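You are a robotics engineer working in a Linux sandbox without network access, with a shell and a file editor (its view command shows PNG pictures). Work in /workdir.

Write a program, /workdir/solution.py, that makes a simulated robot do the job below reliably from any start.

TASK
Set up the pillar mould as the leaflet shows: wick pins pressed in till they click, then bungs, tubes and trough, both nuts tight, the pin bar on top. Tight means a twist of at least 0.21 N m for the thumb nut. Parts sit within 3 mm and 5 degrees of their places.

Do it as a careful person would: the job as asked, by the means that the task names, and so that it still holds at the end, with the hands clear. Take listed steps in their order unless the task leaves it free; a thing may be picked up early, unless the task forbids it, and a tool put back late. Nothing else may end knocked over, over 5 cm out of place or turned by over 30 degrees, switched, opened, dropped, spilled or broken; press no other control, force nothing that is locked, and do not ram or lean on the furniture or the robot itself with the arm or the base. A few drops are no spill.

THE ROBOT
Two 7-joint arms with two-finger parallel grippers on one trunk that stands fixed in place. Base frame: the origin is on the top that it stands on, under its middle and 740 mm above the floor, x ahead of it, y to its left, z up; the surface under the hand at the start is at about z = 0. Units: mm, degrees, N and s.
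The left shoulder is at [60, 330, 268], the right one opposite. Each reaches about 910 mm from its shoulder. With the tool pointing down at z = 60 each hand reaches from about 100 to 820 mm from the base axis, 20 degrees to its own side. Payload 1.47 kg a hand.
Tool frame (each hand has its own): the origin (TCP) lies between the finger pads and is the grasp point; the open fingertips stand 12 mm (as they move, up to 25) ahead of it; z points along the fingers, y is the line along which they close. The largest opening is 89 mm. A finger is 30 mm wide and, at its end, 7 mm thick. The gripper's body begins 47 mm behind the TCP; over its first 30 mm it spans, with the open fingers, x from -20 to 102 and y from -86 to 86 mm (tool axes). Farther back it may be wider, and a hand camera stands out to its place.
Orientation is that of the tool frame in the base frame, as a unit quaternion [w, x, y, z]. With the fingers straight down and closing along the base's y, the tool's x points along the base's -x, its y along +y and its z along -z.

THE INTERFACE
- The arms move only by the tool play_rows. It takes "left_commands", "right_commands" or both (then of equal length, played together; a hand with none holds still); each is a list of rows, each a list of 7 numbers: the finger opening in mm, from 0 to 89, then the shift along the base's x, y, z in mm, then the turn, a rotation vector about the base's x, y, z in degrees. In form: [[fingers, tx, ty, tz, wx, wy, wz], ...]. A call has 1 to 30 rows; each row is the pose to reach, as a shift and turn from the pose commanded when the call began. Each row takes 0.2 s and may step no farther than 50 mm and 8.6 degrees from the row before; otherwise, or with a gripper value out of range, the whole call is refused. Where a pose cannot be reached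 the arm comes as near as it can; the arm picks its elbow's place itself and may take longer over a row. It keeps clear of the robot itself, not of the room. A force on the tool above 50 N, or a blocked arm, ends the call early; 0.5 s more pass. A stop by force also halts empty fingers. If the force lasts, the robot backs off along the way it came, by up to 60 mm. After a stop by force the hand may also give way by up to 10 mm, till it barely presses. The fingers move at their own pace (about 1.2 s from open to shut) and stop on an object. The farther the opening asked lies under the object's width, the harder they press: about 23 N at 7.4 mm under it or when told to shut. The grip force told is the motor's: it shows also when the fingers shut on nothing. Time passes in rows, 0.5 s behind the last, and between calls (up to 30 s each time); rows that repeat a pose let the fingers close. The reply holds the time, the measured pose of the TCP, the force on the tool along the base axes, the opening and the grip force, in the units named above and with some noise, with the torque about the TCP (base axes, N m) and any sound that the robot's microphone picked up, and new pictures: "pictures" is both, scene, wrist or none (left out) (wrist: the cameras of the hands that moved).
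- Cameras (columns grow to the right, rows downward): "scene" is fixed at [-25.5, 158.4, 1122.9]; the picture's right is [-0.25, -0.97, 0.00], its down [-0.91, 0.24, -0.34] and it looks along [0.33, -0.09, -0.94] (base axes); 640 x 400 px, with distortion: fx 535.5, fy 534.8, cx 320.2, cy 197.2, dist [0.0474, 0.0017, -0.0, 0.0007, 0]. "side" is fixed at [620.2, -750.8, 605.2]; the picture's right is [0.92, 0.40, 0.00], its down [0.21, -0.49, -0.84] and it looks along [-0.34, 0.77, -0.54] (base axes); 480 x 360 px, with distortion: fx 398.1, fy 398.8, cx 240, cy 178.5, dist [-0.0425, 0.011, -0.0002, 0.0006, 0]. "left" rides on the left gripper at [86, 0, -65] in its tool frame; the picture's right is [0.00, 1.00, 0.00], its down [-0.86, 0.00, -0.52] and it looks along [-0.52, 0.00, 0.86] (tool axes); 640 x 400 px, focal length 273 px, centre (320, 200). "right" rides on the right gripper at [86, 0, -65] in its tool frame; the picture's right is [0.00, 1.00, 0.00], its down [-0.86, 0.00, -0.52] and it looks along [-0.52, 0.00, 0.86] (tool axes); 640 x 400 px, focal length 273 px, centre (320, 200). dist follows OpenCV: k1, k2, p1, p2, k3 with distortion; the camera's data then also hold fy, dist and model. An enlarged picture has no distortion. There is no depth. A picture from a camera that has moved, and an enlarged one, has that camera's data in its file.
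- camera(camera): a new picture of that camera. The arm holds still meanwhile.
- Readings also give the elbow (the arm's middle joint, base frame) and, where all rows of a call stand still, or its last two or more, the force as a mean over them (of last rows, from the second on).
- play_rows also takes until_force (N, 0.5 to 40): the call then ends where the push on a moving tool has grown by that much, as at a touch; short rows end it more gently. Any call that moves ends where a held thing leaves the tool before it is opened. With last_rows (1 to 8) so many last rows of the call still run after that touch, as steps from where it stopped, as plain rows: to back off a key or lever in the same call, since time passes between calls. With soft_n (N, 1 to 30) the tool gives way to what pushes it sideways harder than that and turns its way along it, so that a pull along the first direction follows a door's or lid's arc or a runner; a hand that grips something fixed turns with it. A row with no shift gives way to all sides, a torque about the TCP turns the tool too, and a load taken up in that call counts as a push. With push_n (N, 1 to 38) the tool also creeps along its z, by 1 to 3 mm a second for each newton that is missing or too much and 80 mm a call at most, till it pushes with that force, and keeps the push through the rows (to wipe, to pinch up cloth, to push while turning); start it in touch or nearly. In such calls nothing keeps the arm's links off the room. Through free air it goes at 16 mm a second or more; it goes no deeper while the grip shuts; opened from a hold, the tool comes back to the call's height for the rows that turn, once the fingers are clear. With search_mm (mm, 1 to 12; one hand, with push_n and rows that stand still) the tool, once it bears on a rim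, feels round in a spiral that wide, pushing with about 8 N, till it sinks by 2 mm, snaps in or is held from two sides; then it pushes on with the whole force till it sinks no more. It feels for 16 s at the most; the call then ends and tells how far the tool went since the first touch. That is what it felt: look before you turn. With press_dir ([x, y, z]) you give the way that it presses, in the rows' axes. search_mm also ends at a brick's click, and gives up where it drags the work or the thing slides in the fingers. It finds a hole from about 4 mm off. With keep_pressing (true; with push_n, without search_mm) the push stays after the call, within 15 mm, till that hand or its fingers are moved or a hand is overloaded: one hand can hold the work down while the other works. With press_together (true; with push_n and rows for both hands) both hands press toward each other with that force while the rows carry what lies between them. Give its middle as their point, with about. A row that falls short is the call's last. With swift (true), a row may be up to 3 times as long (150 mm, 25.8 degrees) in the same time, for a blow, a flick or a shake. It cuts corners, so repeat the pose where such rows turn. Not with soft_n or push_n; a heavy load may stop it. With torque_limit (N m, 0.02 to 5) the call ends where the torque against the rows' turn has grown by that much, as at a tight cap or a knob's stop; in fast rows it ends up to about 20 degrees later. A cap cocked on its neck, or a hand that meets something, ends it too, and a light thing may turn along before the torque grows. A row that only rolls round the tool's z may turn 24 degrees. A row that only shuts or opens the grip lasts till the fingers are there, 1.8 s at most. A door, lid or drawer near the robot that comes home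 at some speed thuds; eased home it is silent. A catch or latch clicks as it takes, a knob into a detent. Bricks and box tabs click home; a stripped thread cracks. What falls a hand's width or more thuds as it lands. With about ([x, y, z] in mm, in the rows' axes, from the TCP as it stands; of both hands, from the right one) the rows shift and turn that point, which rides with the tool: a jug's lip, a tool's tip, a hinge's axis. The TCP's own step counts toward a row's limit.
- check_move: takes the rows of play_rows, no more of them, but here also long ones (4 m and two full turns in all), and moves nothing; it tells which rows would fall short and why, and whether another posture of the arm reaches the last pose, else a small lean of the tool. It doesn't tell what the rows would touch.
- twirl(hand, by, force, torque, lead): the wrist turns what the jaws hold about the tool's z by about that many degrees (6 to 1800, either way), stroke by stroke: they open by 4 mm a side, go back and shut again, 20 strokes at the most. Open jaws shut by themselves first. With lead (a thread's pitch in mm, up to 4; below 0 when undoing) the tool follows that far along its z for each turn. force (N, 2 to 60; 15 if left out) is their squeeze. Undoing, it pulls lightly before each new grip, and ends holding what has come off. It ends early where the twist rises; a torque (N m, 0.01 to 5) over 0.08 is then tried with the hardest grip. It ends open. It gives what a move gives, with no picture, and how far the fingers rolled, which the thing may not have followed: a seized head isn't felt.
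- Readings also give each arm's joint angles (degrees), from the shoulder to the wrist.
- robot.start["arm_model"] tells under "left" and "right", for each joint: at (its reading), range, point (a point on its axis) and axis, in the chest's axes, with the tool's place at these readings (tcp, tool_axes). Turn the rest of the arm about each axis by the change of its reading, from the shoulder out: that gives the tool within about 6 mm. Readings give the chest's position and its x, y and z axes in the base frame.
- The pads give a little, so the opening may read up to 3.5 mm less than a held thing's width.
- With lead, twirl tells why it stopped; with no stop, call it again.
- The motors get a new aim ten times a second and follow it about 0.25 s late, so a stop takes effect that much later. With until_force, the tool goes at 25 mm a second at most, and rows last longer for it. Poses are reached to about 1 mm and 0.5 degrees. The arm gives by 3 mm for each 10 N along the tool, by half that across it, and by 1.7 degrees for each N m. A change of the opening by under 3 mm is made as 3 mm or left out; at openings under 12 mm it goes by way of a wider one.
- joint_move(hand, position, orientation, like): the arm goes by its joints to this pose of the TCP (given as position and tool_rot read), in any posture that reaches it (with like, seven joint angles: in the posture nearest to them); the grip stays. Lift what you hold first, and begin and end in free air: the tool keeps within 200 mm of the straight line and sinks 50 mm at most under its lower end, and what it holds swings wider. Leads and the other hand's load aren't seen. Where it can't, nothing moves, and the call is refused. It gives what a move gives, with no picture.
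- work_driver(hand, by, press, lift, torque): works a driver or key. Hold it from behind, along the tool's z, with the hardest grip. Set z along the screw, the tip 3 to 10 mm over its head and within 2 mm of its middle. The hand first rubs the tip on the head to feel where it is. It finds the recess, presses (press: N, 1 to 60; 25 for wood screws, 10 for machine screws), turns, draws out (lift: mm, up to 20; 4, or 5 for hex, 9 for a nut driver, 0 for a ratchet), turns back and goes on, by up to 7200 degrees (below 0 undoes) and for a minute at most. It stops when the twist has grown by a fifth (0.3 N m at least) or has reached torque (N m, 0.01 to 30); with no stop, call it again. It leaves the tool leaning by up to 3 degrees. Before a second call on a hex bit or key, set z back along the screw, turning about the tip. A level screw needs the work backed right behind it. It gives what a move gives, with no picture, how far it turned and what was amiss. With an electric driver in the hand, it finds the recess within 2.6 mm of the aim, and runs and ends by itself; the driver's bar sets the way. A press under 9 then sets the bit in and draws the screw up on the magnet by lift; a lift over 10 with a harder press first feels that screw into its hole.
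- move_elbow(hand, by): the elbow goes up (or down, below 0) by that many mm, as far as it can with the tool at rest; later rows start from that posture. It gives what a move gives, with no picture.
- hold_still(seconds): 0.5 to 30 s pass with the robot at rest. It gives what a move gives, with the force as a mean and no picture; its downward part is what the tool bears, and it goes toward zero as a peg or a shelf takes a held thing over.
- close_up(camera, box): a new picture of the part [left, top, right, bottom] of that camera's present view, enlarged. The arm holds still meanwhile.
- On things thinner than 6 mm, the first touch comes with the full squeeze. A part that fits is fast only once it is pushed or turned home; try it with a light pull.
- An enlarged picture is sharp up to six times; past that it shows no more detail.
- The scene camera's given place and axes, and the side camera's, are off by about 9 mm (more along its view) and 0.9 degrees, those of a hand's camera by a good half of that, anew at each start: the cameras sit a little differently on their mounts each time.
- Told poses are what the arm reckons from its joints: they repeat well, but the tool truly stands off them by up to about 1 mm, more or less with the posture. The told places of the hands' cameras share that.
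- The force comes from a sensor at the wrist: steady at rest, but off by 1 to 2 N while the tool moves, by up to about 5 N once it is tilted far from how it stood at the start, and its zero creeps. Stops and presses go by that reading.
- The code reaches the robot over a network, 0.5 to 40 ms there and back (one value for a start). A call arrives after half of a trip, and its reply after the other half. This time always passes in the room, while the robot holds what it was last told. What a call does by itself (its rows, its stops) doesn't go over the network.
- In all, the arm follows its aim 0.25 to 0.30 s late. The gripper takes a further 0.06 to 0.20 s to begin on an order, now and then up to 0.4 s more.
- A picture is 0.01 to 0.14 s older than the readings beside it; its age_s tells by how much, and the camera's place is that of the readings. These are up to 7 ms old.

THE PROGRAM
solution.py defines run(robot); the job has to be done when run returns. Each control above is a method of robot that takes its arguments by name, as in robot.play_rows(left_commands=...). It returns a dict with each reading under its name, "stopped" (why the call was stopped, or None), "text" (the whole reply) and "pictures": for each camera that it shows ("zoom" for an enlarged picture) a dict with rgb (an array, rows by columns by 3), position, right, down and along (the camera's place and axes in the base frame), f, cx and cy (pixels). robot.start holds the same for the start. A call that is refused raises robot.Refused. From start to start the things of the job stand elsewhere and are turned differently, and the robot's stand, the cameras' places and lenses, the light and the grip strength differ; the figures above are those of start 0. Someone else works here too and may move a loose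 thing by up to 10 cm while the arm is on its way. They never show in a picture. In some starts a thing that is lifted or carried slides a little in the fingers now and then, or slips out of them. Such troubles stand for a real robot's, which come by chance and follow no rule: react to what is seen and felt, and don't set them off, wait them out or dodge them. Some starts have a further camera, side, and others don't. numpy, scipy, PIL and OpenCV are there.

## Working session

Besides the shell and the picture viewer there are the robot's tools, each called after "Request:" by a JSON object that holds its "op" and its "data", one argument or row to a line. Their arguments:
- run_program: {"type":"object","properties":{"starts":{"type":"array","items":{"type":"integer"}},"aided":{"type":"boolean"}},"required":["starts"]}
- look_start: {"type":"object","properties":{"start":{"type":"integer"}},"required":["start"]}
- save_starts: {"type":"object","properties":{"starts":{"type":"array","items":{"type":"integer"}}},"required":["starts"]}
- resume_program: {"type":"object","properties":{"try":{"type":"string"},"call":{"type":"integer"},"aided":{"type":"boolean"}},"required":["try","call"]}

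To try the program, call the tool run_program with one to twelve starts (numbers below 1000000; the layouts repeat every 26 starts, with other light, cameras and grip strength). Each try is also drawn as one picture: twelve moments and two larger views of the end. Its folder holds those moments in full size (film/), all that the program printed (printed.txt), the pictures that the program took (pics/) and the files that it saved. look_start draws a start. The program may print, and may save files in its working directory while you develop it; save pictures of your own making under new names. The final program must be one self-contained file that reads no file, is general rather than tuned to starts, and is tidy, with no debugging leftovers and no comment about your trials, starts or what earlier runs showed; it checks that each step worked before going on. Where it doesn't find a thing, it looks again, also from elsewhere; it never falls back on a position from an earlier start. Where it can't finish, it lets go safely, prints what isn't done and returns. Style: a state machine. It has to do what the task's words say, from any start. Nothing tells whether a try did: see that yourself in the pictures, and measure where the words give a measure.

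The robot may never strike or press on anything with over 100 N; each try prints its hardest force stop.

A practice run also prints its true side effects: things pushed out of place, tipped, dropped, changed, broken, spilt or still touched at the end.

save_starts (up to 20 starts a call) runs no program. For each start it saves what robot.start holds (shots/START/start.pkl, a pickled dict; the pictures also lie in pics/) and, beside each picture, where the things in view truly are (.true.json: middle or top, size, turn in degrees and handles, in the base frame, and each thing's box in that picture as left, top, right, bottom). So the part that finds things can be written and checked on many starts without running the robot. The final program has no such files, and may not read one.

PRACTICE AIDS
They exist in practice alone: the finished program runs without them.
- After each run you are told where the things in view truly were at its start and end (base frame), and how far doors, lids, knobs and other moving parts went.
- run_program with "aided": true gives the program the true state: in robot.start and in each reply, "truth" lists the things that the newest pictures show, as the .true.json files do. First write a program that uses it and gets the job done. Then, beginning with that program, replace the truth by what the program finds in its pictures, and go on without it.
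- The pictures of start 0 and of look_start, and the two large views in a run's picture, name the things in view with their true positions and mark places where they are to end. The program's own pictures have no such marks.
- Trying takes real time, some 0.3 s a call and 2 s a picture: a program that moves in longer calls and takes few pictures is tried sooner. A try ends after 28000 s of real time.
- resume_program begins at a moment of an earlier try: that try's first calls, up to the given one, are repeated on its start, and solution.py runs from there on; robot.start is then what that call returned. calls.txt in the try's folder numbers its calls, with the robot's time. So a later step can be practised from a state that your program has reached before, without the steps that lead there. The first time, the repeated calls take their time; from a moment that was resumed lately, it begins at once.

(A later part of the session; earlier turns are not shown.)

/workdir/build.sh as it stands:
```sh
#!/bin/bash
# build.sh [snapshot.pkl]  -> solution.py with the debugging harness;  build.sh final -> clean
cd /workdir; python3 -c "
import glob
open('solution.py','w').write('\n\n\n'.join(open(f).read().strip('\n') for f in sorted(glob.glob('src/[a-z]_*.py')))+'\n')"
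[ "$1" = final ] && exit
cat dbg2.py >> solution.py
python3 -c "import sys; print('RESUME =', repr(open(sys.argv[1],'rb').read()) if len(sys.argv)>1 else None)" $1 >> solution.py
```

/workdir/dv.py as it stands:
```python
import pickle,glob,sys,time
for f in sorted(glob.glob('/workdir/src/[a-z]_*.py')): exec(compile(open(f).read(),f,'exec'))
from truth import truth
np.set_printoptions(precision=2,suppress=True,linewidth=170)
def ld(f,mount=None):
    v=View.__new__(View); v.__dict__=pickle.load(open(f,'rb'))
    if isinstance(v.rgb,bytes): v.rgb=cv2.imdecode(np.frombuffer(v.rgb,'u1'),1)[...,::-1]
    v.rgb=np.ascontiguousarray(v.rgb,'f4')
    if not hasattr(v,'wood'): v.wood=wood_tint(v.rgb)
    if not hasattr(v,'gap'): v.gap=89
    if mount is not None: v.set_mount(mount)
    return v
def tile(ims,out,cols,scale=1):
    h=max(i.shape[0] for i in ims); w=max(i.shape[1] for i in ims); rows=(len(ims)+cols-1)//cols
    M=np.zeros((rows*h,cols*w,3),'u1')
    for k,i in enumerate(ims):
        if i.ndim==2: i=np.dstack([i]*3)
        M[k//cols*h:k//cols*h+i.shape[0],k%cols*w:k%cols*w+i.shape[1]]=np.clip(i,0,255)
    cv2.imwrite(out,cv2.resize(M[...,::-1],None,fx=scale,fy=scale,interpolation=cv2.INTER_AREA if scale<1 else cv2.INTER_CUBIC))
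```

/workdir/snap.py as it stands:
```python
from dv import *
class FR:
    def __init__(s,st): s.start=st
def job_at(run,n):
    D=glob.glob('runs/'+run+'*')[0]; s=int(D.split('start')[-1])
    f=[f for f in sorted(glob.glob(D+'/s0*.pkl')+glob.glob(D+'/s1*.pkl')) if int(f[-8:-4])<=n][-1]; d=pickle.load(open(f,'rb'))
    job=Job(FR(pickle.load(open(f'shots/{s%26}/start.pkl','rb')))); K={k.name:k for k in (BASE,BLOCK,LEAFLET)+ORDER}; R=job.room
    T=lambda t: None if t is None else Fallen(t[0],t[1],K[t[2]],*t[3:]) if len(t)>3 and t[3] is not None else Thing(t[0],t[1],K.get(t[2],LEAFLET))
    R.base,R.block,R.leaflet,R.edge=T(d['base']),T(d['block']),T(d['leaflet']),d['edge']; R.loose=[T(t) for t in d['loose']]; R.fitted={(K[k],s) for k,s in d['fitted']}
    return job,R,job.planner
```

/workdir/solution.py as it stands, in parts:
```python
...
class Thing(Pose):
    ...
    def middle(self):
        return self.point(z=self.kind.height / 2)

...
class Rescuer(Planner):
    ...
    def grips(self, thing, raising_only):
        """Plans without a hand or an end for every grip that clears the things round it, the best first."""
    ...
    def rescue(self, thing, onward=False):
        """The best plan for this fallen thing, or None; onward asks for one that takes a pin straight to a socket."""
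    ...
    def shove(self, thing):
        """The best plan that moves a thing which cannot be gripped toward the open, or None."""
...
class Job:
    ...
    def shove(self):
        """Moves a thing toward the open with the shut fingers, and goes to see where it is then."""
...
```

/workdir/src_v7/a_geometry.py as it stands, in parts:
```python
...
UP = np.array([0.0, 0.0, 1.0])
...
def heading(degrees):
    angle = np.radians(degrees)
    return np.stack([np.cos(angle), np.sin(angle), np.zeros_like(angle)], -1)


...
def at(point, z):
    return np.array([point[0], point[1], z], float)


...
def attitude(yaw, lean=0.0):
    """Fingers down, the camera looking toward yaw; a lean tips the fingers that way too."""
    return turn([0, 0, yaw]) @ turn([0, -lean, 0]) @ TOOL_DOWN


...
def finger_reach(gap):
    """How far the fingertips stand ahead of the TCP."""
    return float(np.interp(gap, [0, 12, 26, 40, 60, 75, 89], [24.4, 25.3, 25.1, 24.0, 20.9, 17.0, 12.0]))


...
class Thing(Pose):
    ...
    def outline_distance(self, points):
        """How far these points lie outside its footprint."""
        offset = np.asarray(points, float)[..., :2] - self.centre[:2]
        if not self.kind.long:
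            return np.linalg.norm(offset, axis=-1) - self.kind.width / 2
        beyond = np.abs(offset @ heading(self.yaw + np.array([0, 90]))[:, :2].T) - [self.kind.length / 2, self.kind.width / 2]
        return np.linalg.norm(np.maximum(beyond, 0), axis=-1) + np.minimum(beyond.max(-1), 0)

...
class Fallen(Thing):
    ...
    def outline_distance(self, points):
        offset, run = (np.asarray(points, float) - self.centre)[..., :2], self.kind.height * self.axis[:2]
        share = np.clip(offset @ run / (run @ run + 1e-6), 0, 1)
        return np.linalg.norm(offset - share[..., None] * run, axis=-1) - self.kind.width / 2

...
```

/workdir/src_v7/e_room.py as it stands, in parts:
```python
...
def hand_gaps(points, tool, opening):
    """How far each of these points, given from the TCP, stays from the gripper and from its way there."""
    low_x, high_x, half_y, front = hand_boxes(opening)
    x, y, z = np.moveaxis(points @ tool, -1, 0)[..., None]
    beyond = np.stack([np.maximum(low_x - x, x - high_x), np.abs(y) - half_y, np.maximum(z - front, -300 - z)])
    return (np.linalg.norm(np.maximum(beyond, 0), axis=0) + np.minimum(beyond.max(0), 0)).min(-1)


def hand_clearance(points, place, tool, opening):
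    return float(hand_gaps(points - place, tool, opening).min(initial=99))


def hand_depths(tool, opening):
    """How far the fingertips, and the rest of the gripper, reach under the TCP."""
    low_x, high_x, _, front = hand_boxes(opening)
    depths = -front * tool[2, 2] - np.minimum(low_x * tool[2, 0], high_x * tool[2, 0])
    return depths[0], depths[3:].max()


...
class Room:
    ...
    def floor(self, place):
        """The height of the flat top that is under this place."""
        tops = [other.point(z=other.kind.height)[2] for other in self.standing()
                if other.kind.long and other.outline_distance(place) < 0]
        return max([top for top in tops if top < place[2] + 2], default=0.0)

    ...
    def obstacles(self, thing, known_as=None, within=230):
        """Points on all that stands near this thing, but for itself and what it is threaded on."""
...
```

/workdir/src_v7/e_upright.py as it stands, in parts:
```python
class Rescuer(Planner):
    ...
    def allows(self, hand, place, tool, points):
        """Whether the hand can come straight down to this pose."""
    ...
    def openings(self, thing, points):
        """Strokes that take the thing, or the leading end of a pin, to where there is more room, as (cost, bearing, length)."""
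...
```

View /workdir/runs/059_start173/film.png

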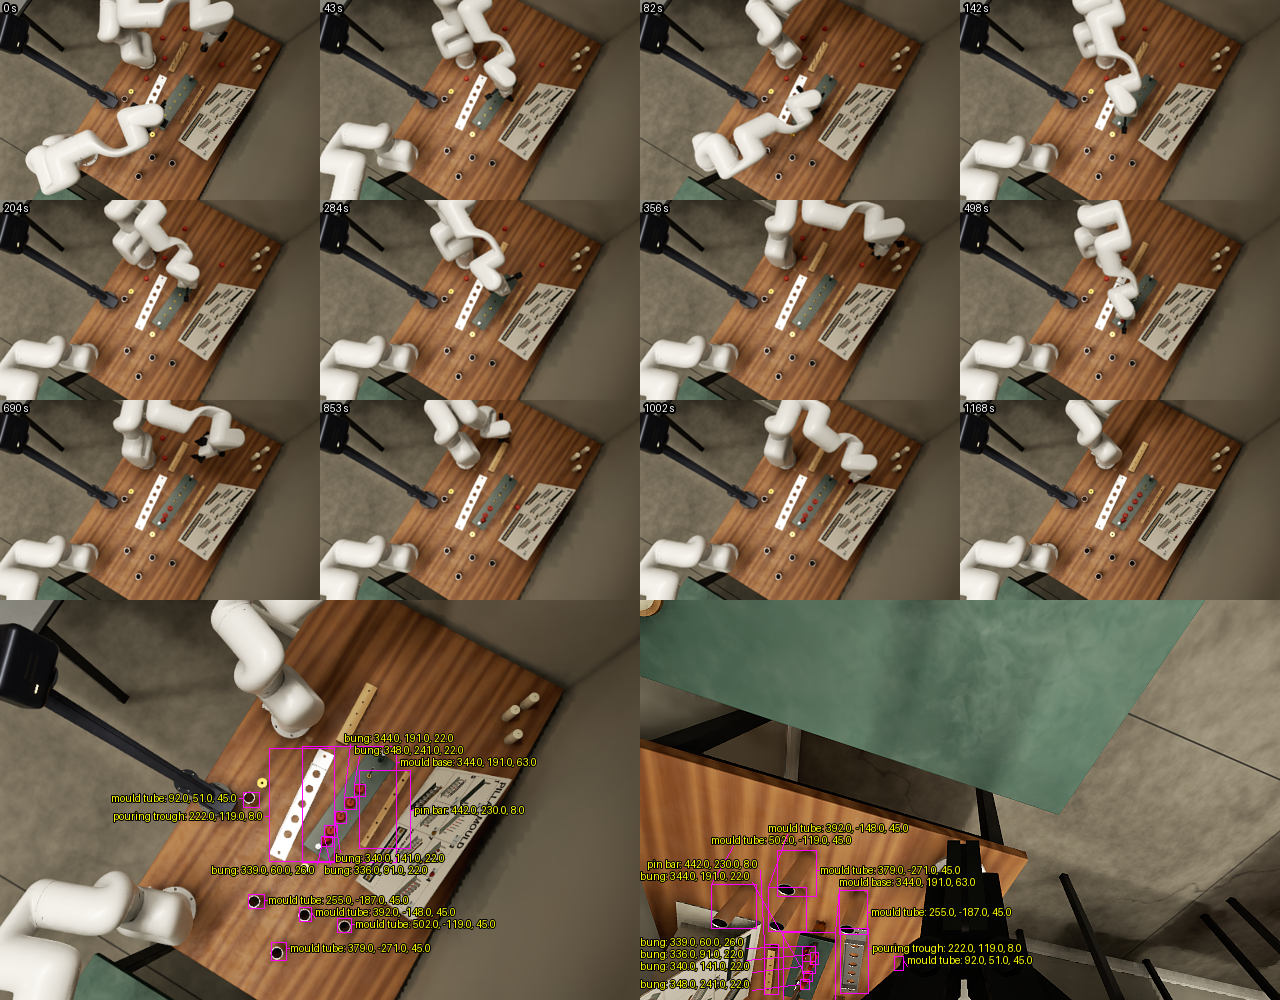

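```bash
cd /workdir; ./build.sh final; cp solution.py clean_v7.py; ./brief.sh 059_start173 | tail -11 | head -3 | cut -c1-400; grep -A24 "PLAN bung 0.0 right (34" runs/059_start173/spy.txt | grep -v hold_s | cut -c1-210 | head -16; cat > t67.py <<'E'
from snap import *
J,R,P=job_at('059_start173',620)
th=[t for t in R.loose if isinstance(t,Fallen)][0]; print(th.middle(),th.axis)
t=time.time(); print('grips',len(P.grips(th,False)),'rescue',P.rescue(th) is not None)
for i in range(3):
    p=P.shove(th); print(p and (p.hand.name,round(p.yaw),p.lean,p.start,p.stroke,p.on_top),round(time.time()-t))
    if not p: break
    P.refused.append((p.hand,p.lean,th.middle(),p.yaw))
E
timeout 60 python3 t67.py 2>&1 | tail -6 | cut -c1-200
```

```text
321: bung -50 l (156 82) [approach->choose]
325: bung -50 l (157 84)
350: bung 0 r (347 55) lean-38 T72.9 p {locate bung [376, 379, 382] 337,90,22/0 339,60,26/110}
   # PLAN bung 0.0 right (347.3 55.4 29 146.2) lean -38 yaw 340 340 room 0.0 spot None real 1050 Shove end -38 low None
   # > choose -> shove
351 play_r r t618.2 [189.5, -687.2, 379.9] F[-0.1, 0.3, 0.4] T[-0.06, 0.0, 0.0] g0.0 J[-71, -18, 1, 110, 0, 88, 0]
352 joint_ l t621.0 [189.6, 687.9, 379.8] F[0.2, 0.5, -0.3] T[-0.08, 0.02, 0.01] g42.5 J[-71, -18, 1, 110, 0, 88, 0]
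354 joint_ r t626.0 [348.3, 57.6, 285.4] F[0.0, 0.4, 0.6] T[-0.07, -0.04, 0.03] g0.0 J[35, 15, 3, 93, 31, 94, -126]
356 check_ r
357 play_r r until=4.0 t633.6 [348.3, 57.3, 135.5] F[0.0, 0.2, 0.3] T[-0.05, -0.03, 0.01] g0.0 J[35, 23, 5, 106, 32, 75, -136]
358 play_r r until=4.0 t635.8 [348.1, 57.0, 94.7] F[0.0, 0.2, 0.4] T[-0.05, -0.03, 0.01] g0.0 J[37, 27, 3, 107, 33, 71, -138]
359 play_r r until=3 t639.1 [348.3, 57.4, 72.9] F[-0.3, 0.2, 0.5] T[-0.05, -0.07, 0.0] g0.0 J[36, 29, 3, 108, 33, 68, -140] ['stopped in row 14 (right hand): TOUCH']
360 play_r r push_=5 press=[0, 0, -1] t642.3 [374.3, 47.5, 57.0] F[-0.2, 0.2, 0.4] T[-0.05, -0.05, 0.01] g0.0 J[34, 33, 3, 104, 32, 69, -142]
361 play_r r t644.9 [373.9, 47.8, 284.8] F[-0.3, 0.0, 0.4] T[-0.03, -0.06, -0.02] g0.0 J[31, 18, 5, 89, 29, 96, -127]
   # > shove -> hunt
362 joint_ r t648.7 [189.2, -687.1, 379.7] F[-0.2, 0.3, 0.4] T[-0.05, -0.02, 0.0] g0.0 J[-71, -18, 1, 110, 0, 88, 0]
364 joint_ l t653.0 [249.7, -4.2, 284.6] F[0.6, 1.2, 0.2] T[-0.18, 0.09, 0.0] g42.5 J[59, -18, 1, 126, 0, 72, -84]
366 play_r l t655.4 [249.9, -4.1, 284.6] F[0.4, 1.1, 0.5] T[-0.15, 0.05, -0.01] g70.4 J[59, -18, 2, 126, 0, 72, -84]
367 close_ l
[338.91  60.08  25.55] [-0.81  0.47 -0.34]
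grips 0 rescue False
None 8
```

```bash
cd /workdir; cat > t68.py <<'E'
from snap import *
J,R,P=job_at('059_start173',620)
thing=[t for t in R.loose if isinstance(t,Fallen)][0]
points, body = R.obstacles(thing, thing, 400), thing.body()
near = points[thing.outline_distance(points) < 260]
O=sorted(P.openings(thing,near)); print(len(O),[(round(c,1),round(w),l) for c,w,l in O[:14]])
print('outline',thing.outline_distance(near[near[:,2]>16]).min(), R.base.yaw)
def trial(way,length,twist,lean,overlap):
    yaw, forward, point = way + twist, heading(way), thing.point(z=10); tool = attitude(yaw, lean)
    tip = tool @ [15 * np.sign(lean), 0, finger_reach(0)]
    lane = body[np.abs((body - point) @ heading(way + 90)) < 8]
    back = ((point - lane) @ forward).max() + 3 + 9 * abs(tool[:, 1] @ forward) + 16 * abs(tool[:, 0] @ forward) * (not lean) - overlap
    low = max(R.floor(point) + 0.5, lane[:, 2].min() + 0.2 * 34 - 0.5)
    start = at(point - back * forward, low) - tip
    starts = start + np.arange(0, 36 if overlap else 1, 3.0)[:, None] * UP
    free = hand_gaps(body - starts[:, None], tool, 0).min(1) > (-3 if overlap else 1)
    start = starts[free.argmax()]; stroke=(length+3)*forward
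    higher = near[near[:, 2] > start[2] + tip[2] - 0.3]
    cl=[round(hand_clearance(higher, place, tool, 0),1) for place in np.linspace(start, start + stroke, 4)]
    return free.any(),round(start[2] - hand_depths(tool, 0)[1]),cl,[[bool(P.allows(h, place, tool, points)) for place in (start, start + stroke)] for h in J.hands]
for way in (-5,175):
    for twist,lean in ((0,38),(0,50),(180,-38),(180,-55),(0,-38),(0,-55),(180,38)):
        print(way,twist,lean,trial(way,20,twist,lean,0))
E
timeout 60 python3 t68.py 2>&1 | tail -18 | cut -c1-260
```

```text
36 [(np.float64(-26.4), 0, 75), (np.float64(-20.1), 340, 75), (np.float64(-16.9), 20, 75), (np.float64(-14.1), 330, 75), (np.float64(-12.6), 180, 75), (np.float64(-11.7), 160, 75), (np.float64(-10.3), 0, 55), (np.float64(-8.9), 320, 75), (np.float64(-5.3), 150
outline -6.74499607939984 85.1434698488026
-5 0 38 (np.False_, 30, [3.1, 1.3, -0.7, -5.4], [[False, False], [False, False]])
-5 0 50 (np.False_, 3, [-5.3, -3.3, 1.1, 1.2], [[False, False], [False, False]])
-5 180 -38 (np.False_, 57, [3.1, 1.3, -0.7, -5.4], [[False, False], [False, False]])
-5 180 -55 (np.False_, 44, [4.5, 1.7, 1.2, 1.2], [[False, False], [False, False]])
-5 0 -38 (np.False_, 57, [-5.2, -0.5, 1.2, 3.5], [[False, False], [False, False]])
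-5 0 -55 (np.False_, 44, [-14.1, -14.8, -15.8, -22.1], [[False, False], [False, False]])
-5 180 38 (np.False_, 30, [-5.2, -0.5, 1.2, 0.9], [[False, False], [False, False]])
175 0 38 (np.False_, 30, [-9.9, -3.9, 2.2, 1.2], [[True, False], [True, False]])
175 0 50 (np.False_, 3, [-16.4, -15.2, -15.6, -16.0], [[False, False], [False, False]])
175 180 -38 (np.False_, 57, [6.8, 4.9, 2.7, 1.2], [[True, False], [True, False]])
175 180 -55 (np.False_, 44, [-31.8, -27.1, -20.8, -14.8], [[False, False], [False, False]])
175 0 -38 (np.False_, 57, [-8.7, -6.8, -4.4, 0.3], [[False, False], [False, False]])
175 0 -55 (np.False_, 44, [-2.5, 1.2, 1.2, 1.3], [[False, False], [False, False]])
175 180 38 (np.False_, 30, [-8.7, -6.8, -4.4, 0.3], [[False, False], [False, False]])
```

```bash
cd /workdir; ./build.sh final; python3 -c "import solution; print('imports', callable(solution.run))"; wc -l solution.py; grep -n "open(\|pickle\|truth\|import os\|spy\|log(" solution.py | grep -v "np.log(" ; grep -n "print(" solution.py | cut -c1-140; grep -n -i "trial\|start [0-9]\|earlier run\|debug\|TODO" solution.py | cut -c1-140; tail -4 solution.py; diff <(cat src_v7/*.py) <(cat src/*.py) && echo "same code as batch 059"; md5sum solution.py
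```

```text
imports True
2256 solution.py
1565:            print("Stopped:", reason)
1631:                print("Stopped:", reason)
1634:        print("Not done: " + ", ".join(missing) if missing else "The mould is set up.")
2244:        print(f"The {kind.name} slipped out of the fingers.")
1862:        todo = [(kind, slot) for kind in ORDER for slot in sorted(kind.slots, key=TURNS.get(kind))
1864:        if not todo:
1866:        self.kind, self.slot = todo[0]


def run(robot):
    Job(robot).run()
same code as batch 059
1f4da0e667123abd8dff151da0334e93  solution.py
```

Request:
{"op": "run_program", "data": {
  "starts": [181,182,183,184,185,186,187,188,189,190]
}}

```text
start 181: the program ran to its end; ended at 2050 s after 1183 calls; force stops 0; side effects: none; picture: runs/060_start181/film.png
truly, at the start (base frame, mm): mould base middle [286.0, 57.0, 63.0], turned -92.0 degrees; bung middle [539.0, 306.0, 10.0], turned 69.0 degrees; mould tube middle [301.0, -219.0, 45.0], turned -98.0 degrees; bung middle [286.0, 536.0, 10.0], turned -35.0 degrees; mould tube middle [175.0, -180.0, 45.0], turned 94.0 degrees; bung middle [385.0, 254.0, 10.0], turned 42.0 degrees; mould tube middle [338.0, -308.0, 45.0], turned -135.0 degrees; bung middle [-11.0, 123.0, 10.0], turned -110.0 degrees; mould tube middle [53.0, -72.0, 45.0], turned 25.0 degrees; bung middle [195.0, 273.0, 10.0], turned 162.0 degrees; mould tube middle [387.0, -219.0, 45.0], turned -62.0 degrees; pouring trough middle [136.0, 43.0, 8.0], turned -89.0 degrees; pin bar middle [396.0, -41.0, 8.0], turned -105.0 degrees; wick pin middle [283.0, 445.0, 74.0], turned 100.0 degrees; wick pin middle [289.0, 405.0, 74.0], turned 100.0 degrees; wick pin middle [299.0, 364.0, 74.0],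 turned 100.0 degrees
truly, at the end (base frame, mm): mould base middle [287.0, 57.0, 63.0], turned -91.0 degrees; bung middle [288.0, 107.0, 22.0], turned 13.0 degrees; mould tube middle [289.0, 158.0, 61.0], turned -71.0 degrees; bung middle [286.0, 8.0, 22.0], turned 135.0 degrees; mould tube middle [175.0, -180.0, 45.0], turned 94.0 degrees; bung middle [284.0, -43.0, 22.0], turned -7.0 degrees; mould tube middle [372.0, -197.0, 45.0], turned -63.0 degrees; bung middle [289.0, 158.0, 22.0], turned -166.0 degrees; mould tube middle [53.0, -72.0, 45.0], turned 25.0 degrees; bung middle [287.0, 57.0, 22.0], turned -149.0 degrees; mould tube middle [288.0, 106.0, 61.0], turned -17.0 degrees; pouring trough middle [136.0, 43.0, 8.0], turned -89.0 degrees; pin bar middle [441.0, -347.0, 8.0], turned 89.0 degrees; wick pin middle [287.0, 57.0, 80.0], turned 12.0 degrees; wick pin middle [288.0, 107.0, 80.0], turned -27.0 degrees; wick pin middle [285.0, 7.0, 80.0], turned -29.0 degrees
The pin slipped out of the fingers.
The bung slipped out of the fingers.
The tube slipped out of the fingers.
The tube slipped out of the fingers.
Stopped: fitting the tube at +0 did not work
Not done: tube at -100, tube at -50, tube at +0, trough at +0, nut at -160, nut at +160, bar at +0

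start 182: the program ran to its end; ended at 1633 s after 772 calls; force stops 0; side effects: none; picture: runs/060_start182/film.png
truly, at the start (base frame, mm): mould base middle [340.0, 82.0, 63.0], turned -94.0 degrees; bung middle [265.0, 533.0, 10.0], turned 72.0 degrees; mould tube middle [315.0, -405.0, 45.0], turned -96.0 degrees; bung middle [338.0, 425.0, 10.0], turned 102.0 degrees; mould tube middle [531.0, -176.0, 45.0], turned -14.0 degrees; bung middle [438.0, 458.0, 10.0], turned -154.0 degrees; mould tube middle [197.0, -265.0, 45.0], turned -142.0 degrees; bung middle [170.0, 273.0, 10.0], turned -113.0 degrees; mould tube middle [410.0, -234.0, 45.0], turned -179.0 degrees; bung middle [340.0, 361.0, 10.0], turned 47.0 degrees; mould tube middle [439.0, -97.0, 45.0], turned -166.0 degrees; pouring trough middle [195.0, 10.0, 8.0], turned -100.0 degrees; pin bar middle [466.0, 124.0, 8.0], turned 91.0 degrees; wick pin middle [227.0, 404.0, 74.0], turned 93.0 degrees; wick pin middle [230.0, 364.0, 74.0], turned 93.0 degrees; wick pin middle [235.0, 323.0, 74.0], turned 93.0 degrees
truly, at the end (base frame, mm): mould base middle [340.0, 82.0, 63.0], turned -94.0 degrees; bung middle [343.0, 133.0, 22.0], turned -46.0 degrees; mould tube middle [336.0, 33.0, 61.0], turned -25.0 degrees; bung middle [336.0, 33.0, 22.0], turned 27.0 degrees; mould tube middle [343.0, 133.0, 61.0], turned -33.0 degrees; bung middle [340.0, 83.0, 22.0], turned 133.0 degrees; mould tube middle [333.0, -17.0, 61.0], turned 169.0 degrees; bung middle [347.0, 182.0, 22.0], turned -66.0 degrees; mould tube middle [339.0, 83.0, 61.0], turned -138.0 degrees; bung middle [333.0, -17.0, 22.0], turned -1.0 degrees; mould tube middle [347.0, 182.0, 61.0], turned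 175.0 degrees; pouring trough middle [340.0, 83.0, 114.0], turned -94.0 degrees; pin bar middle [340.0, 83.0, 130.0], turned 86.0 degrees; wick pin middle [340.0, 82.0, 80.0], turned -126.0 degrees; wick pin middle [343.0, 132.0, 80.0], turned 24.0 degrees; wick pin middle [336.0, 33.0, 80.0], turned -95.0 degrees
The mould is set up.

start 183: the program ran to its end; ended at 1464 s after 685 calls; force stops 0; side effects: none; picture: runs/060_start183/film.png
truly, at the start (base frame, mm): mould base middle [337.0, -126.0, 63.0], turned -88.0 degrees; bung middle [344.0, 147.0, 10.0], turned 65.0 degrees; mould tube middle [342.0, -572.0, 45.0], turned -28.0 degrees; bung middle [493.0, 337.0, 10.0], turned 61.0 degrees; mould tube middle [118.0, -154.0, 45.0], turned 142.0 degrees; bung middle [465.0, 249.0, 10.0], turned 50.0 degrees; mould tube middle [409.0, -354.0, 45.0], turned 60.0 degrees; bung middle [150.0, -77.0, 10.0], turned -18.0 degrees; mould tube middle [287.0, -459.0, 45.0], turned 16.0 degrees; bung middle [404.0, 361.0, 10.0], turned -131.0 degrees; mould tube middle [222.0, -347.0, 45.0], turned -137.0 degrees; pouring trough middle [218.0, -100.0, 8.0], turned -91.0 degrees; pin bar middle [445.0, -89.0, 8.0], turned -87.0 degrees; wick pin middle [150.0, 226.0, 74.0], turned 82.0 degrees; wick pin middle [145.0, 186.0, 74.0], turned 82.0 degrees; wick pin middle [134.0, 107.0, 74.0], turned 82.0 degrees
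truly, at the end (base frame, mm): mould base middle [337.0, -126.0, 63.0], turned -88.0 degrees; bung middle [339.0, -176.0, 22.0], turned 72.0 degrees; mould tube middle [337.0, -125.0, 61.0], turned 79.0 degrees; bung middle [333.0, -26.0, 22.0], turned 19.0 degrees; mould tube middle [340.0, -226.0, 61.0], turned -97.0 degrees; bung middle [337.0, -126.0, 22.0], turned 27.0 degrees; mould tube middle [333.0, -27.0, 61.0], turned 121.0 degrees; bung middle [340.0, -226.0, 22.0], turned 49.0 degrees; mould tube middle [335.0, -75.0, 61.0], turned 108.0 degrees; bung middle [335.0, -76.0, 22.0], turned 163.0 degrees; mould tube middle [339.0, -175.0, 61.0], turned 76.0 degrees; pouring trough middle [336.0, -126.0, 114.0], turned -88.0 degrees; pin bar middle [337.0, -126.0, 130.0], turned -88.0 degrees; wick pin middle [335.0, -76.0, 80.0], turned -89.0 degrees; wick pin middle [337.0, -126.0, 80.0], turned 92.0 degrees; wick pin middle [339.0, -176.0, 80.0], turned -132.0 degrees
The mould is set up.

start 184: the program ran to its end; ended at 1853 s after 939 calls; force stops 0; side effects: none; picture: runs/060_start184/film.png
truly, at the start (base frame, mm): mould base middle [362.0, 229.0, 63.0], turned -87.0 degrees; bung middle [93.0, 477.0, 10.0], turned -92.0 degrees; mould tube middle [230.0, -155.0, 45.0], turned 92.0 degrees; bung middle [509.0, 605.0, 10.0], turned 147.0 degrees; mould tube middle [336.0, -72.0, 45.0], turned -174.0 degrees; bung middle [129.0, 550.0, 10.0], turned 57.0 degrees; mould tube middle [506.0, -119.0, 45.0], turned 80.0 degrees; bung middle [388.0, 575.0, 10.0], turned -19.0 degrees; mould tube middle [378.0, -146.0, 45.0], turned -42.0 degrees; bung middle [405.0, 653.0, 10.0], turned -124.0 degrees; mould tube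 middle [290.0, -186.0, 45.0], turned 113.0 degrees; pouring trough middle [158.0, 80.0, 8.0], turned -78.0 degrees; pin bar middle [458.0, 177.0, 8.0], turned 97.0 degrees; wick pin middle [268.0, 566.0, 74.0], turned 86.0 degrees; wick pin middle [265.0, 526.0, 74.0], turned 86.0 degrees; wick pin middle [265.0, 485.0, 74.0], turned 86.0 degrees
truly, at the end (base frame, mm): mould base middle [361.0, 229.0, 63.0], turned -87.0 degrees; bung middle [357.0, 329.0, 22.0], turned 132.0 degrees; mould tube middle [365.0, 180.0, 61.0], turned 138.0 degrees; bung middle [362.0, 229.0, 22.0], turned 46.0 degrees; mould tube middle [356.0, 328.0, 61.0], turned -171.0 degrees; bung middle [364.0, 180.0, 22.0], turned -71.0 degrees; mould tube middle [359.0, 278.0, 61.0], turned 68.0 degrees; bung middle [367.0, 129.0, 22.0], turned -99.0 degrees; mould tube middle [361.0, 228.0, 61.0], turned -39.0 degrees; bung middle [359.0, 278.0, 22.0], turned 143.0 degrees; mould tube middle [367.0, 129.0, 61.0], turned 140.0 degrees; pouring trough middle [362.0, 228.0, 114.0], turned -87.0 degrees; pin bar middle [362.0, 228.0, 130.0], turned 93.0 degrees; wick pin middle [362.0, 229.0, 80.0], turned -21.0 degrees; wick pin middle [359.0, 279.0, 80.0], turned -22.0 degrees; wick pin middle [364.0, 179.0, 80.0], turned -25.0 degrees
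The pin slipped out of the fingers.
The mould is set up.

start 185: the program ran to its end; ended at 1575 s after 767 calls; force stops 0; side effects: none; picture: runs/060_start185/film.png
truly, at the start (base frame, mm): mould base middle [330.0, 200.0, 63.0], turned -90.0 degrees; bung middle [352.0, 648.0, 10.0], turned 41.0 degrees; mould tube middle [420.0, 141.0, 45.0], turned -95.0 degrees; bung middle [137.0, 521.0, 10.0], turned -58.0 degrees; mould tube middle [463.0, 21.0, 45.0], turned -94.0 degrees; bung middle [317.0, 564.0, 10.0], turned 102.0 degrees; mould tube middle [118.0, -31.0, 45.0], turned -158.0 degrees; bung middle [434.0, 370.0, 10.0], turned 106.0 degrees; mould tube middle [442.0, -114.0, 45.0], turned 156.0 degrees; bung middle [135.0, 425.0, 10.0], turned 118.0 degrees; mould tube middle [406.0, -260.0, 45.0], turned 42.0 degrees; pouring trough middle [220.0, 198.0, 8.0], turned -85.0 degrees; pin bar middle [472.0, 196.0, 8.0], turned 92.0 degrees; wick pin middle [257.0, 615.0, 74.0], turned 90.0 degrees; wick pin middle [257.0, 575.0, 74.0], turned 90.0 degrees; wick pin middle [260.0, 533.0, 74.0], turned 90.0 degrees
truly, at the end (base frame, mm): mould base middle [330.0, 201.0, 63.0], turned -90.0 degrees; bung middle [330.0, 201.0, 22.0], turned -67.0 degrees; mould tube middle [329.0, 301.0, 61.0], turned -125.0 degrees; bung middle [329.0, 301.0, 22.0], turned -31.0 degrees; mould tube middle [329.0, 251.0, 61.0], turned -125.0 degrees; bung middle [330.0, 151.0, 22.0], turned -12.0 degrees; mould tube middle [330.0, 201.0, 61.0], turned -143.0 degrees; bung middle [330.0, 101.0, 22.0], turned 73.0 degrees; mould tube middle [331.0, 151.0, 61.0], turned -174.0 degrees; bung middle [329.0, 251.0, 22.0], turned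 -164.0 degrees; mould tube middle [331.0, 101.0, 61.0], turned 87.0 degrees; pouring trough middle [329.0, 201.0, 114.0], turned 90.0 degrees; pin bar middle [328.0, 201.0, 130.0], turned 90.0 degrees; wick pin middle [330.0, 201.0, 80.0], turned -24.0 degrees; wick pin middle [330.0, 251.0, 80.0], turned -24.0 degrees; wick pin middle [330.0, 151.0, 80.0], turned -25.0 degrees
The pin slipped out of the fingers.
The bung slipped out of the fingers.
The mould is set up.

start 186: the program ran to its end; ended at 1626 s after 806 calls; force stops 0; side effects: none; picture: runs/060_start186/film.png
truly, at the start (base frame, mm): mould base middle [339.0, -92.0, 63.0], turned -90.0 degrees; bung middle [405.0, 411.0, 10.0], turned -57.0 degrees; mould tube middle [482.0, -350.0, 45.0], turned 12.0 degrees; bung middle [452.0, 41.0, 10.0], turned 121.0 degrees; mould tube middle [107.0, -135.0, 45.0], turned 14.0 degrees; bung middle [456.0, 102.0, 10.0], turned -89.0 degrees; mould tube middle [238.0, -386.0, 45.0], turned -45.0 degrees; bung middle [381.0, 137.0, 10.0], turned -175.0 degrees; mould tube middle [344.0, -331.0, 45.0], turned 22.0 degrees; bung middle [185.0, 335.0, 10.0], turned 151.0 degrees; mould tube middle [526.0, -535.0, 45.0], turned 16.0 degrees; pouring trough middle [226.0, -148.0, 8.0], turned -91.0 degrees; pin bar middle [448.0, -180.0, 8.0], turned -104.0 degrees; wick pin middle [203.0, 236.0, 74.0], turned 56.0 degrees; wick pin middle [181.0, 202.0, 74.0], turned 56.0 degrees; wick pin middle [160.0, 166.0, 74.0], turned 56.0 degrees
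truly, at the end (base frame, mm): mould base middle [339.0, -92.0, 63.0], turned -90.0 degrees; bung middle [339.0, -42.0, 22.0], turned -139.0 degrees; mould tube middle [338.0, -42.0, 61.0], turned 87.0 degrees; bung middle [338.0, -192.0, 22.0], turned 115.0 degrees; mould tube middle [338.0, -141.0, 61.0], turned -136.0 degrees; bung middle [338.0, -141.0, 22.0], turned -89.0 degrees; mould tube middle [338.0, -192.0, 61.0], turned 180.0 degrees; bung middle [339.0, -92.0, 22.0], turned 75.0 degrees; mould tube middle [339.0, 8.0, 61.0], turned 112.0 degrees; bung middle [339.0, 8.0, 22.0], turned 46.0 degrees; mould tube middle [338.0, -92.0, 61.0], turned 105.0 degrees; pouring trough middle [339.0, -91.0, 114.0], turned -90.0 degrees; pin bar middle [339.0, -91.0, 130.0], turned -90.0 degrees; wick pin middle [339.0, -92.0, 80.0], turned -43.0 degrees; wick pin middle [339.0, -42.0, 80.0], turned 75.0 degrees; wick pin middle [338.0, -142.0, 80.0], turned 164.0 degrees
The mould is set up.

start 187: the program ran to its end; ended at 1488 s after 728 calls; force stops 0; side effects: none; picture: runs/060_start187/film.png
truly, at the start (base frame, mm): mould base middle [347.0, 184.0, 63.0], turned -88.0 degrees; bung middle [354.0, 436.0, 10.0], turned -153.0 degrees; mould tube middle [125.0, -138.0, 45.0], turned -68.0 degrees; bung middle [424.0, 567.0, 10.0], turned 107.0 degrees; mould tube middle [368.0, -58.0, 45.0], turned -139.0 degrees; bung middle [95.0, 500.0, 10.0], turned -82.0 degrees; mould tube middle [526.0, -44.0, 45.0], turned 98.0 degrees; bung middle [388.0, 507.0, 10.0], turned -1.0 degrees; mould tube middle [227.0, -148.0, 45.0], turned 45.0 degrees; bung middle [107.0, 662.0, 10.0], turned 64.0 degrees; mould tube middle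 [345.0, -214.0, 45.0], turned -52.0 degrees; pouring trough middle [244.0, 144.0, 8.0], turned -88.0 degrees; pin bar middle [454.0, 150.0, 8.0], turned -100.0 degrees; wick pin middle [248.0, 565.0, 74.0], turned 87.0 degrees; wick pin middle [245.0, 525.0, 74.0], turned 87.0 degrees; wick pin middle [246.0, 483.0, 74.0], turned 87.0 degrees
truly, at the end (base frame, mm): mould base middle [347.0, 184.0, 63.0], turned -88.0 degrees; bung middle [350.0, 84.0, 22.0], turned 135.0 degrees; mould tube middle [351.0, 84.0, 61.0], turned -82.0 degrees; bung middle [347.0, 184.0, 22.0], turned 19.0 degrees; mould tube middle [345.0, 284.0, 61.0], turned -153.0 degrees; bung middle [345.0, 284.0, 22.0], turned -135.0 degrees; mould tube middle [345.0, 235.0, 61.0], turned 84.0 degrees; bung middle [348.0, 134.0, 22.0], turned -102.0 degrees; mould tube middle [346.0, 184.0, 61.0], turned 60.0 degrees; bung middle [345.0, 234.0, 22.0], turned -73.0 degrees; mould tube middle [348.0, 134.0, 61.0], turned -6.0 degrees; pouring trough middle [348.0, 183.0, 114.0], turned -89.0 degrees; pin bar middle [347.0, 186.0, 130.0], turned -88.0 degrees; wick pin middle [347.0, 184.0, 80.0], turned -26.0 degrees; wick pin middle [346.0, 234.0, 80.0], turned -25.0 degrees; wick pin middle [348.0, 134.0, 80.0], turned -25.0 degrees
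The mould is set up.

start 188: the program ran to its end; ended at 1673 s after 827 calls; force stops 0; side effects: none; picture: runs/060_start188/film.png
truly, at the start (base frame, mm): mould base middle [333.0, 200.0, 63.0], turned -90.0 degrees; bung middle [105.0, 581.0, 10.0], turned 2.0 degrees; mould tube middle [439.0, -29.0, 45.0], turned -151.0 degrees; bung middle [514.0, 473.0, 10.0], turned -144.0 degrees; mould tube middle [451.0, -122.0, 45.0], turned 116.0 degrees; bung middle [410.0, 661.0, 10.0], turned -12.0 degrees; mould tube middle [181.0, -66.0, 45.0], turned -78.0 degrees; bung middle [118.0, 221.0, 10.0], turned 67.0 degrees; mould tube middle [289.0, -80.0, 45.0], turned -56.0 degrees; bung middle [145.0, 426.0, 10.0], turned 134.0 degrees; mould tube middle [243.0, -143.0, 45.0], turned -106.0 degrees; pouring trough middle [230.0, 189.0, 8.0], turned -90.0 degrees; pin bar middle [420.0, 142.0, 8.0], turned -90.0 degrees; wick pin middle [266.0, 623.0, 74.0], turned 108.0 degrees; wick pin middle [279.0, 585.0, 74.0], turned 108.0 degrees; wick pin middle [294.0, 546.0, 74.0], turned 108.0 degrees
truly, at the end (base frame, mm): mould base middle [333.0, 200.0, 63.0], turned -90.0 degrees; bung middle [332.0, 151.0, 22.0], turned -140.0 degrees; mould tube middle [335.0, 300.0, 61.0], turned -166.0 degrees; bung middle [333.0, 100.0, 22.0], turned 159.0 degrees; mould tube middle [332.0, 151.0, 61.0], turned 146.0 degrees; bung middle [334.0, 200.0, 22.0], turned -115.0 degrees; mould tube middle [334.0, 201.0, 61.0], turned -63.0 degrees; mould tube middle [334.0, 250.0, 61.0], turned -56.0 degrees; mould tube middle [332.0, 100.0, 61.0], turned -91.0 degrees; pouring trough middle [333.0, 200.0, 114.0], turned 89.0 degrees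; pin bar middle [333.0, 200.0, 130.0], turned -90.0 degrees; wick pin middle [333.0, 200.0, 80.0], turned 12.0 degrees; wick pin middle [333.0, 250.0, 80.0], turned -25.0 degrees; wick pin middle [333.0, 150.0, 80.0], turned -25.0 degrees; wick pin middle [334.0, 300.0, 80.0], turned -24.0 degrees; wick pin middle [333.0, 100.0, 80.0], turned -25.0 degrees
The nut slipped out of the fingers.
The mould is set up.

start 189: the program ran to its end; ended at 1483 s after 704 calls; force stops 0; side effects: none; picture: runs/060_start189/film.png
truly, at the start (base frame, mm): mould base middle [336.0, -109.0, 63.0], turned -89.0 degrees; bung middle [402.0, 115.0, 10.0], turned 67.0 degrees; mould tube middle [317.0, -405.0, 45.0], turned -56.0 degrees; bung middle [455.0, 211.0, 10.0], turned -143.0 degrees; mould tube middle [233.0, -320.0, 45.0], turned -52.0 degrees; bung middle [279.0, 328.0, 10.0], turned -8.0 degrees; mould tube middle [425.0, -304.0, 45.0], turned -82.0 degrees; bung middle [382.0, 300.0, 10.0], turned -82.0 degrees; mould tube middle [442.0, -253.0, 45.0], turned -7.0 degrees; bung middle [128.0, 173.0, 10.0], turned 20.0 degrees; mould tube middle [529.0, -365.0, 45.0], turned 154.0 degrees; pouring trough middle [135.0, -67.0, 8.0], turned 95.0 degrees; pin bar middle [435.0, -62.0, 8.0], turned 94.0 degrees; wick pin middle [270.0, 268.0, 74.0], turned 86.0 degrees; wick pin middle [268.0, 228.0, 74.0], turned 86.0 degrees; wick pin middle [268.0, 186.0, 74.0], turned 86.0 degrees
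truly, at the end (base frame, mm): mould base middle [336.0, -109.0, 63.0], turned -89.0 degrees; bung middle [337.0, -208.0, 22.0], turned 49.0 degrees; mould tube middle [336.0, -108.0, 61.0], turned 19.0 degrees; bung middle [337.0, -158.0, 22.0], turned 163.0 degrees; mould tube middle [337.0, -208.0, 61.0], turned -51.0 degrees; bung middle [336.0, -58.0, 22.0], turned -139.0 degrees; mould tube middle [336.0, -58.0, 61.0], turned -22.0 degrees; bung middle [336.0, -108.0, 22.0], turned -133.0 degrees; mould tube middle [335.0, -9.0, 61.0], turned -6.0 degrees; bung middle [335.0, -9.0, 22.0], turned 38.0 degrees; mould tube middle [337.0, -158.0, 61.0], turned -71.0 degrees; pouring trough middle [336.0, -109.0, 114.0], turned 91.0 degrees; pin bar middle [337.0, -108.0, 130.0], turned 91.0 degrees; wick pin middle [336.0, -109.0, 80.0], turned 122.0 degrees; wick pin middle [335.0, -59.0, 80.0], turned 29.0 degrees; wick pin middle [336.0, -159.0, 80.0], turned 94.0 degrees
The mould is set up.

start 190: the program ran to its end; ended at 1770 s after 882 calls; force stops 0; side effects: none; picture: runs/060_start190/film.png
truly, at the start (base frame, mm): mould base middle [298.0, 37.0, 63.0], turned -94.0 degrees; bung middle [262.0, 430.0, 10.0], turned -162.0 degrees; mould tube middle [303.0, -383.0, 45.0], turned 155.0 degrees; bung middle [378.0, 424.0, 10.0], turned -110.0 degrees; mould tube middle [215.0, -294.0, 45.0], turned -91.0 degrees; bung middle [280.0, 327.0, 10.0], turned -45.0 degrees; mould tube middle [283.0, -209.0, 45.0], turned 116.0 degrees; bung middle [344.0, 302.0, 10.0], turned 103.0 degrees; mould tube middle [521.0, -251.0, 45.0], turned 83.0 degrees; bung middle [73.0, 240.0, 10.0], turned -36.0 degrees; mould tube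 middle [440.0, -250.0, 45.0], turned -13.0 degrees; pouring trough middle [179.0, -63.0, 8.0], turned 89.0 degrees; pin bar middle [388.0, 121.0, 8.0], turned -89.0 degrees; wick pin middle [191.0, 419.0, 74.0], turned 88.0 degrees; wick pin middle [190.0, 379.0, 74.0], turned 88.0 degrees; wick pin middle [191.0, 337.0, 74.0], turned 88.0 degrees
truly, at the end (base frame, mm): mould base middle [298.0, 37.0, 63.0], turned -94.0 degrees; bung middle [298.0, 38.0, 22.0], turned 88.0 degrees; mould tube middle [294.0, -13.0, 61.0], turned -135.0 degrees; bung middle [302.0, 88.0, 22.0], turned 169.0 degrees; mould tube middle [290.0, -62.0, 61.0], turned 24.0 degrees; bung middle [294.0, -13.0, 22.0], turned -112.0 degrees; mould tube middle [304.0, 137.0, 61.0], turned 141.0 degrees; bung middle [290.0, -62.0, 22.0], turned 45.0 degrees; mould tube middle [298.0, 38.0, 61.0], turned 125.0 degrees; bung middle [304.0, 137.0, 22.0], turned 111.0 degrees; mould tube middle [301.0, 88.0, 61.0], turned 28.0 degrees; pouring trough middle [298.0, 36.0, 114.0], turned 86.0 degrees; pin bar middle [298.0, 36.0, 130.0], turned -94.0 degrees; wick pin middle [305.0, 137.0, 80.0], turned -31.0 degrees; wick pin middle [294.0, -13.0, 80.0], turned 91.0 degrees; wick pin middle [298.0, 37.0, 80.0], turned 26.0 degrees
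The mould is set up.
```

```bash
cd /workdir; md5sum solution.py clean_v7.py; ls runs/060_start181; ls runs/060_start181/pics | wc -l; cat runs/060_start181/printed.txt | tail -40; tail -5 runs/060_start181/calls.txt
```

```text
1f4da0e667123abd8dff151da0334e93  solution.py
1f4da0e667123abd8dff151da0334e93  clean_v7.py
calls.txt
film
film.png
pics
printed.txt
solution.py
436
The pin slipped out of the fingers.
The bung slipped out of the fingers.
The tube slipped out of the fingers.
The tube slipped out of the fingers.
Stopped: fitting the tube at +0 did not work
Not done: tube at -100, tube at -50, tube at +0, trough at +0, nut at -160, nut at +160, bar at +0
1178 2037.0 s joint_move
1179 2038.0 s hold_still
1180 2038.0 s close_up
1181 2048.8 s joint_move
1182 2049.8 s hold_still
```

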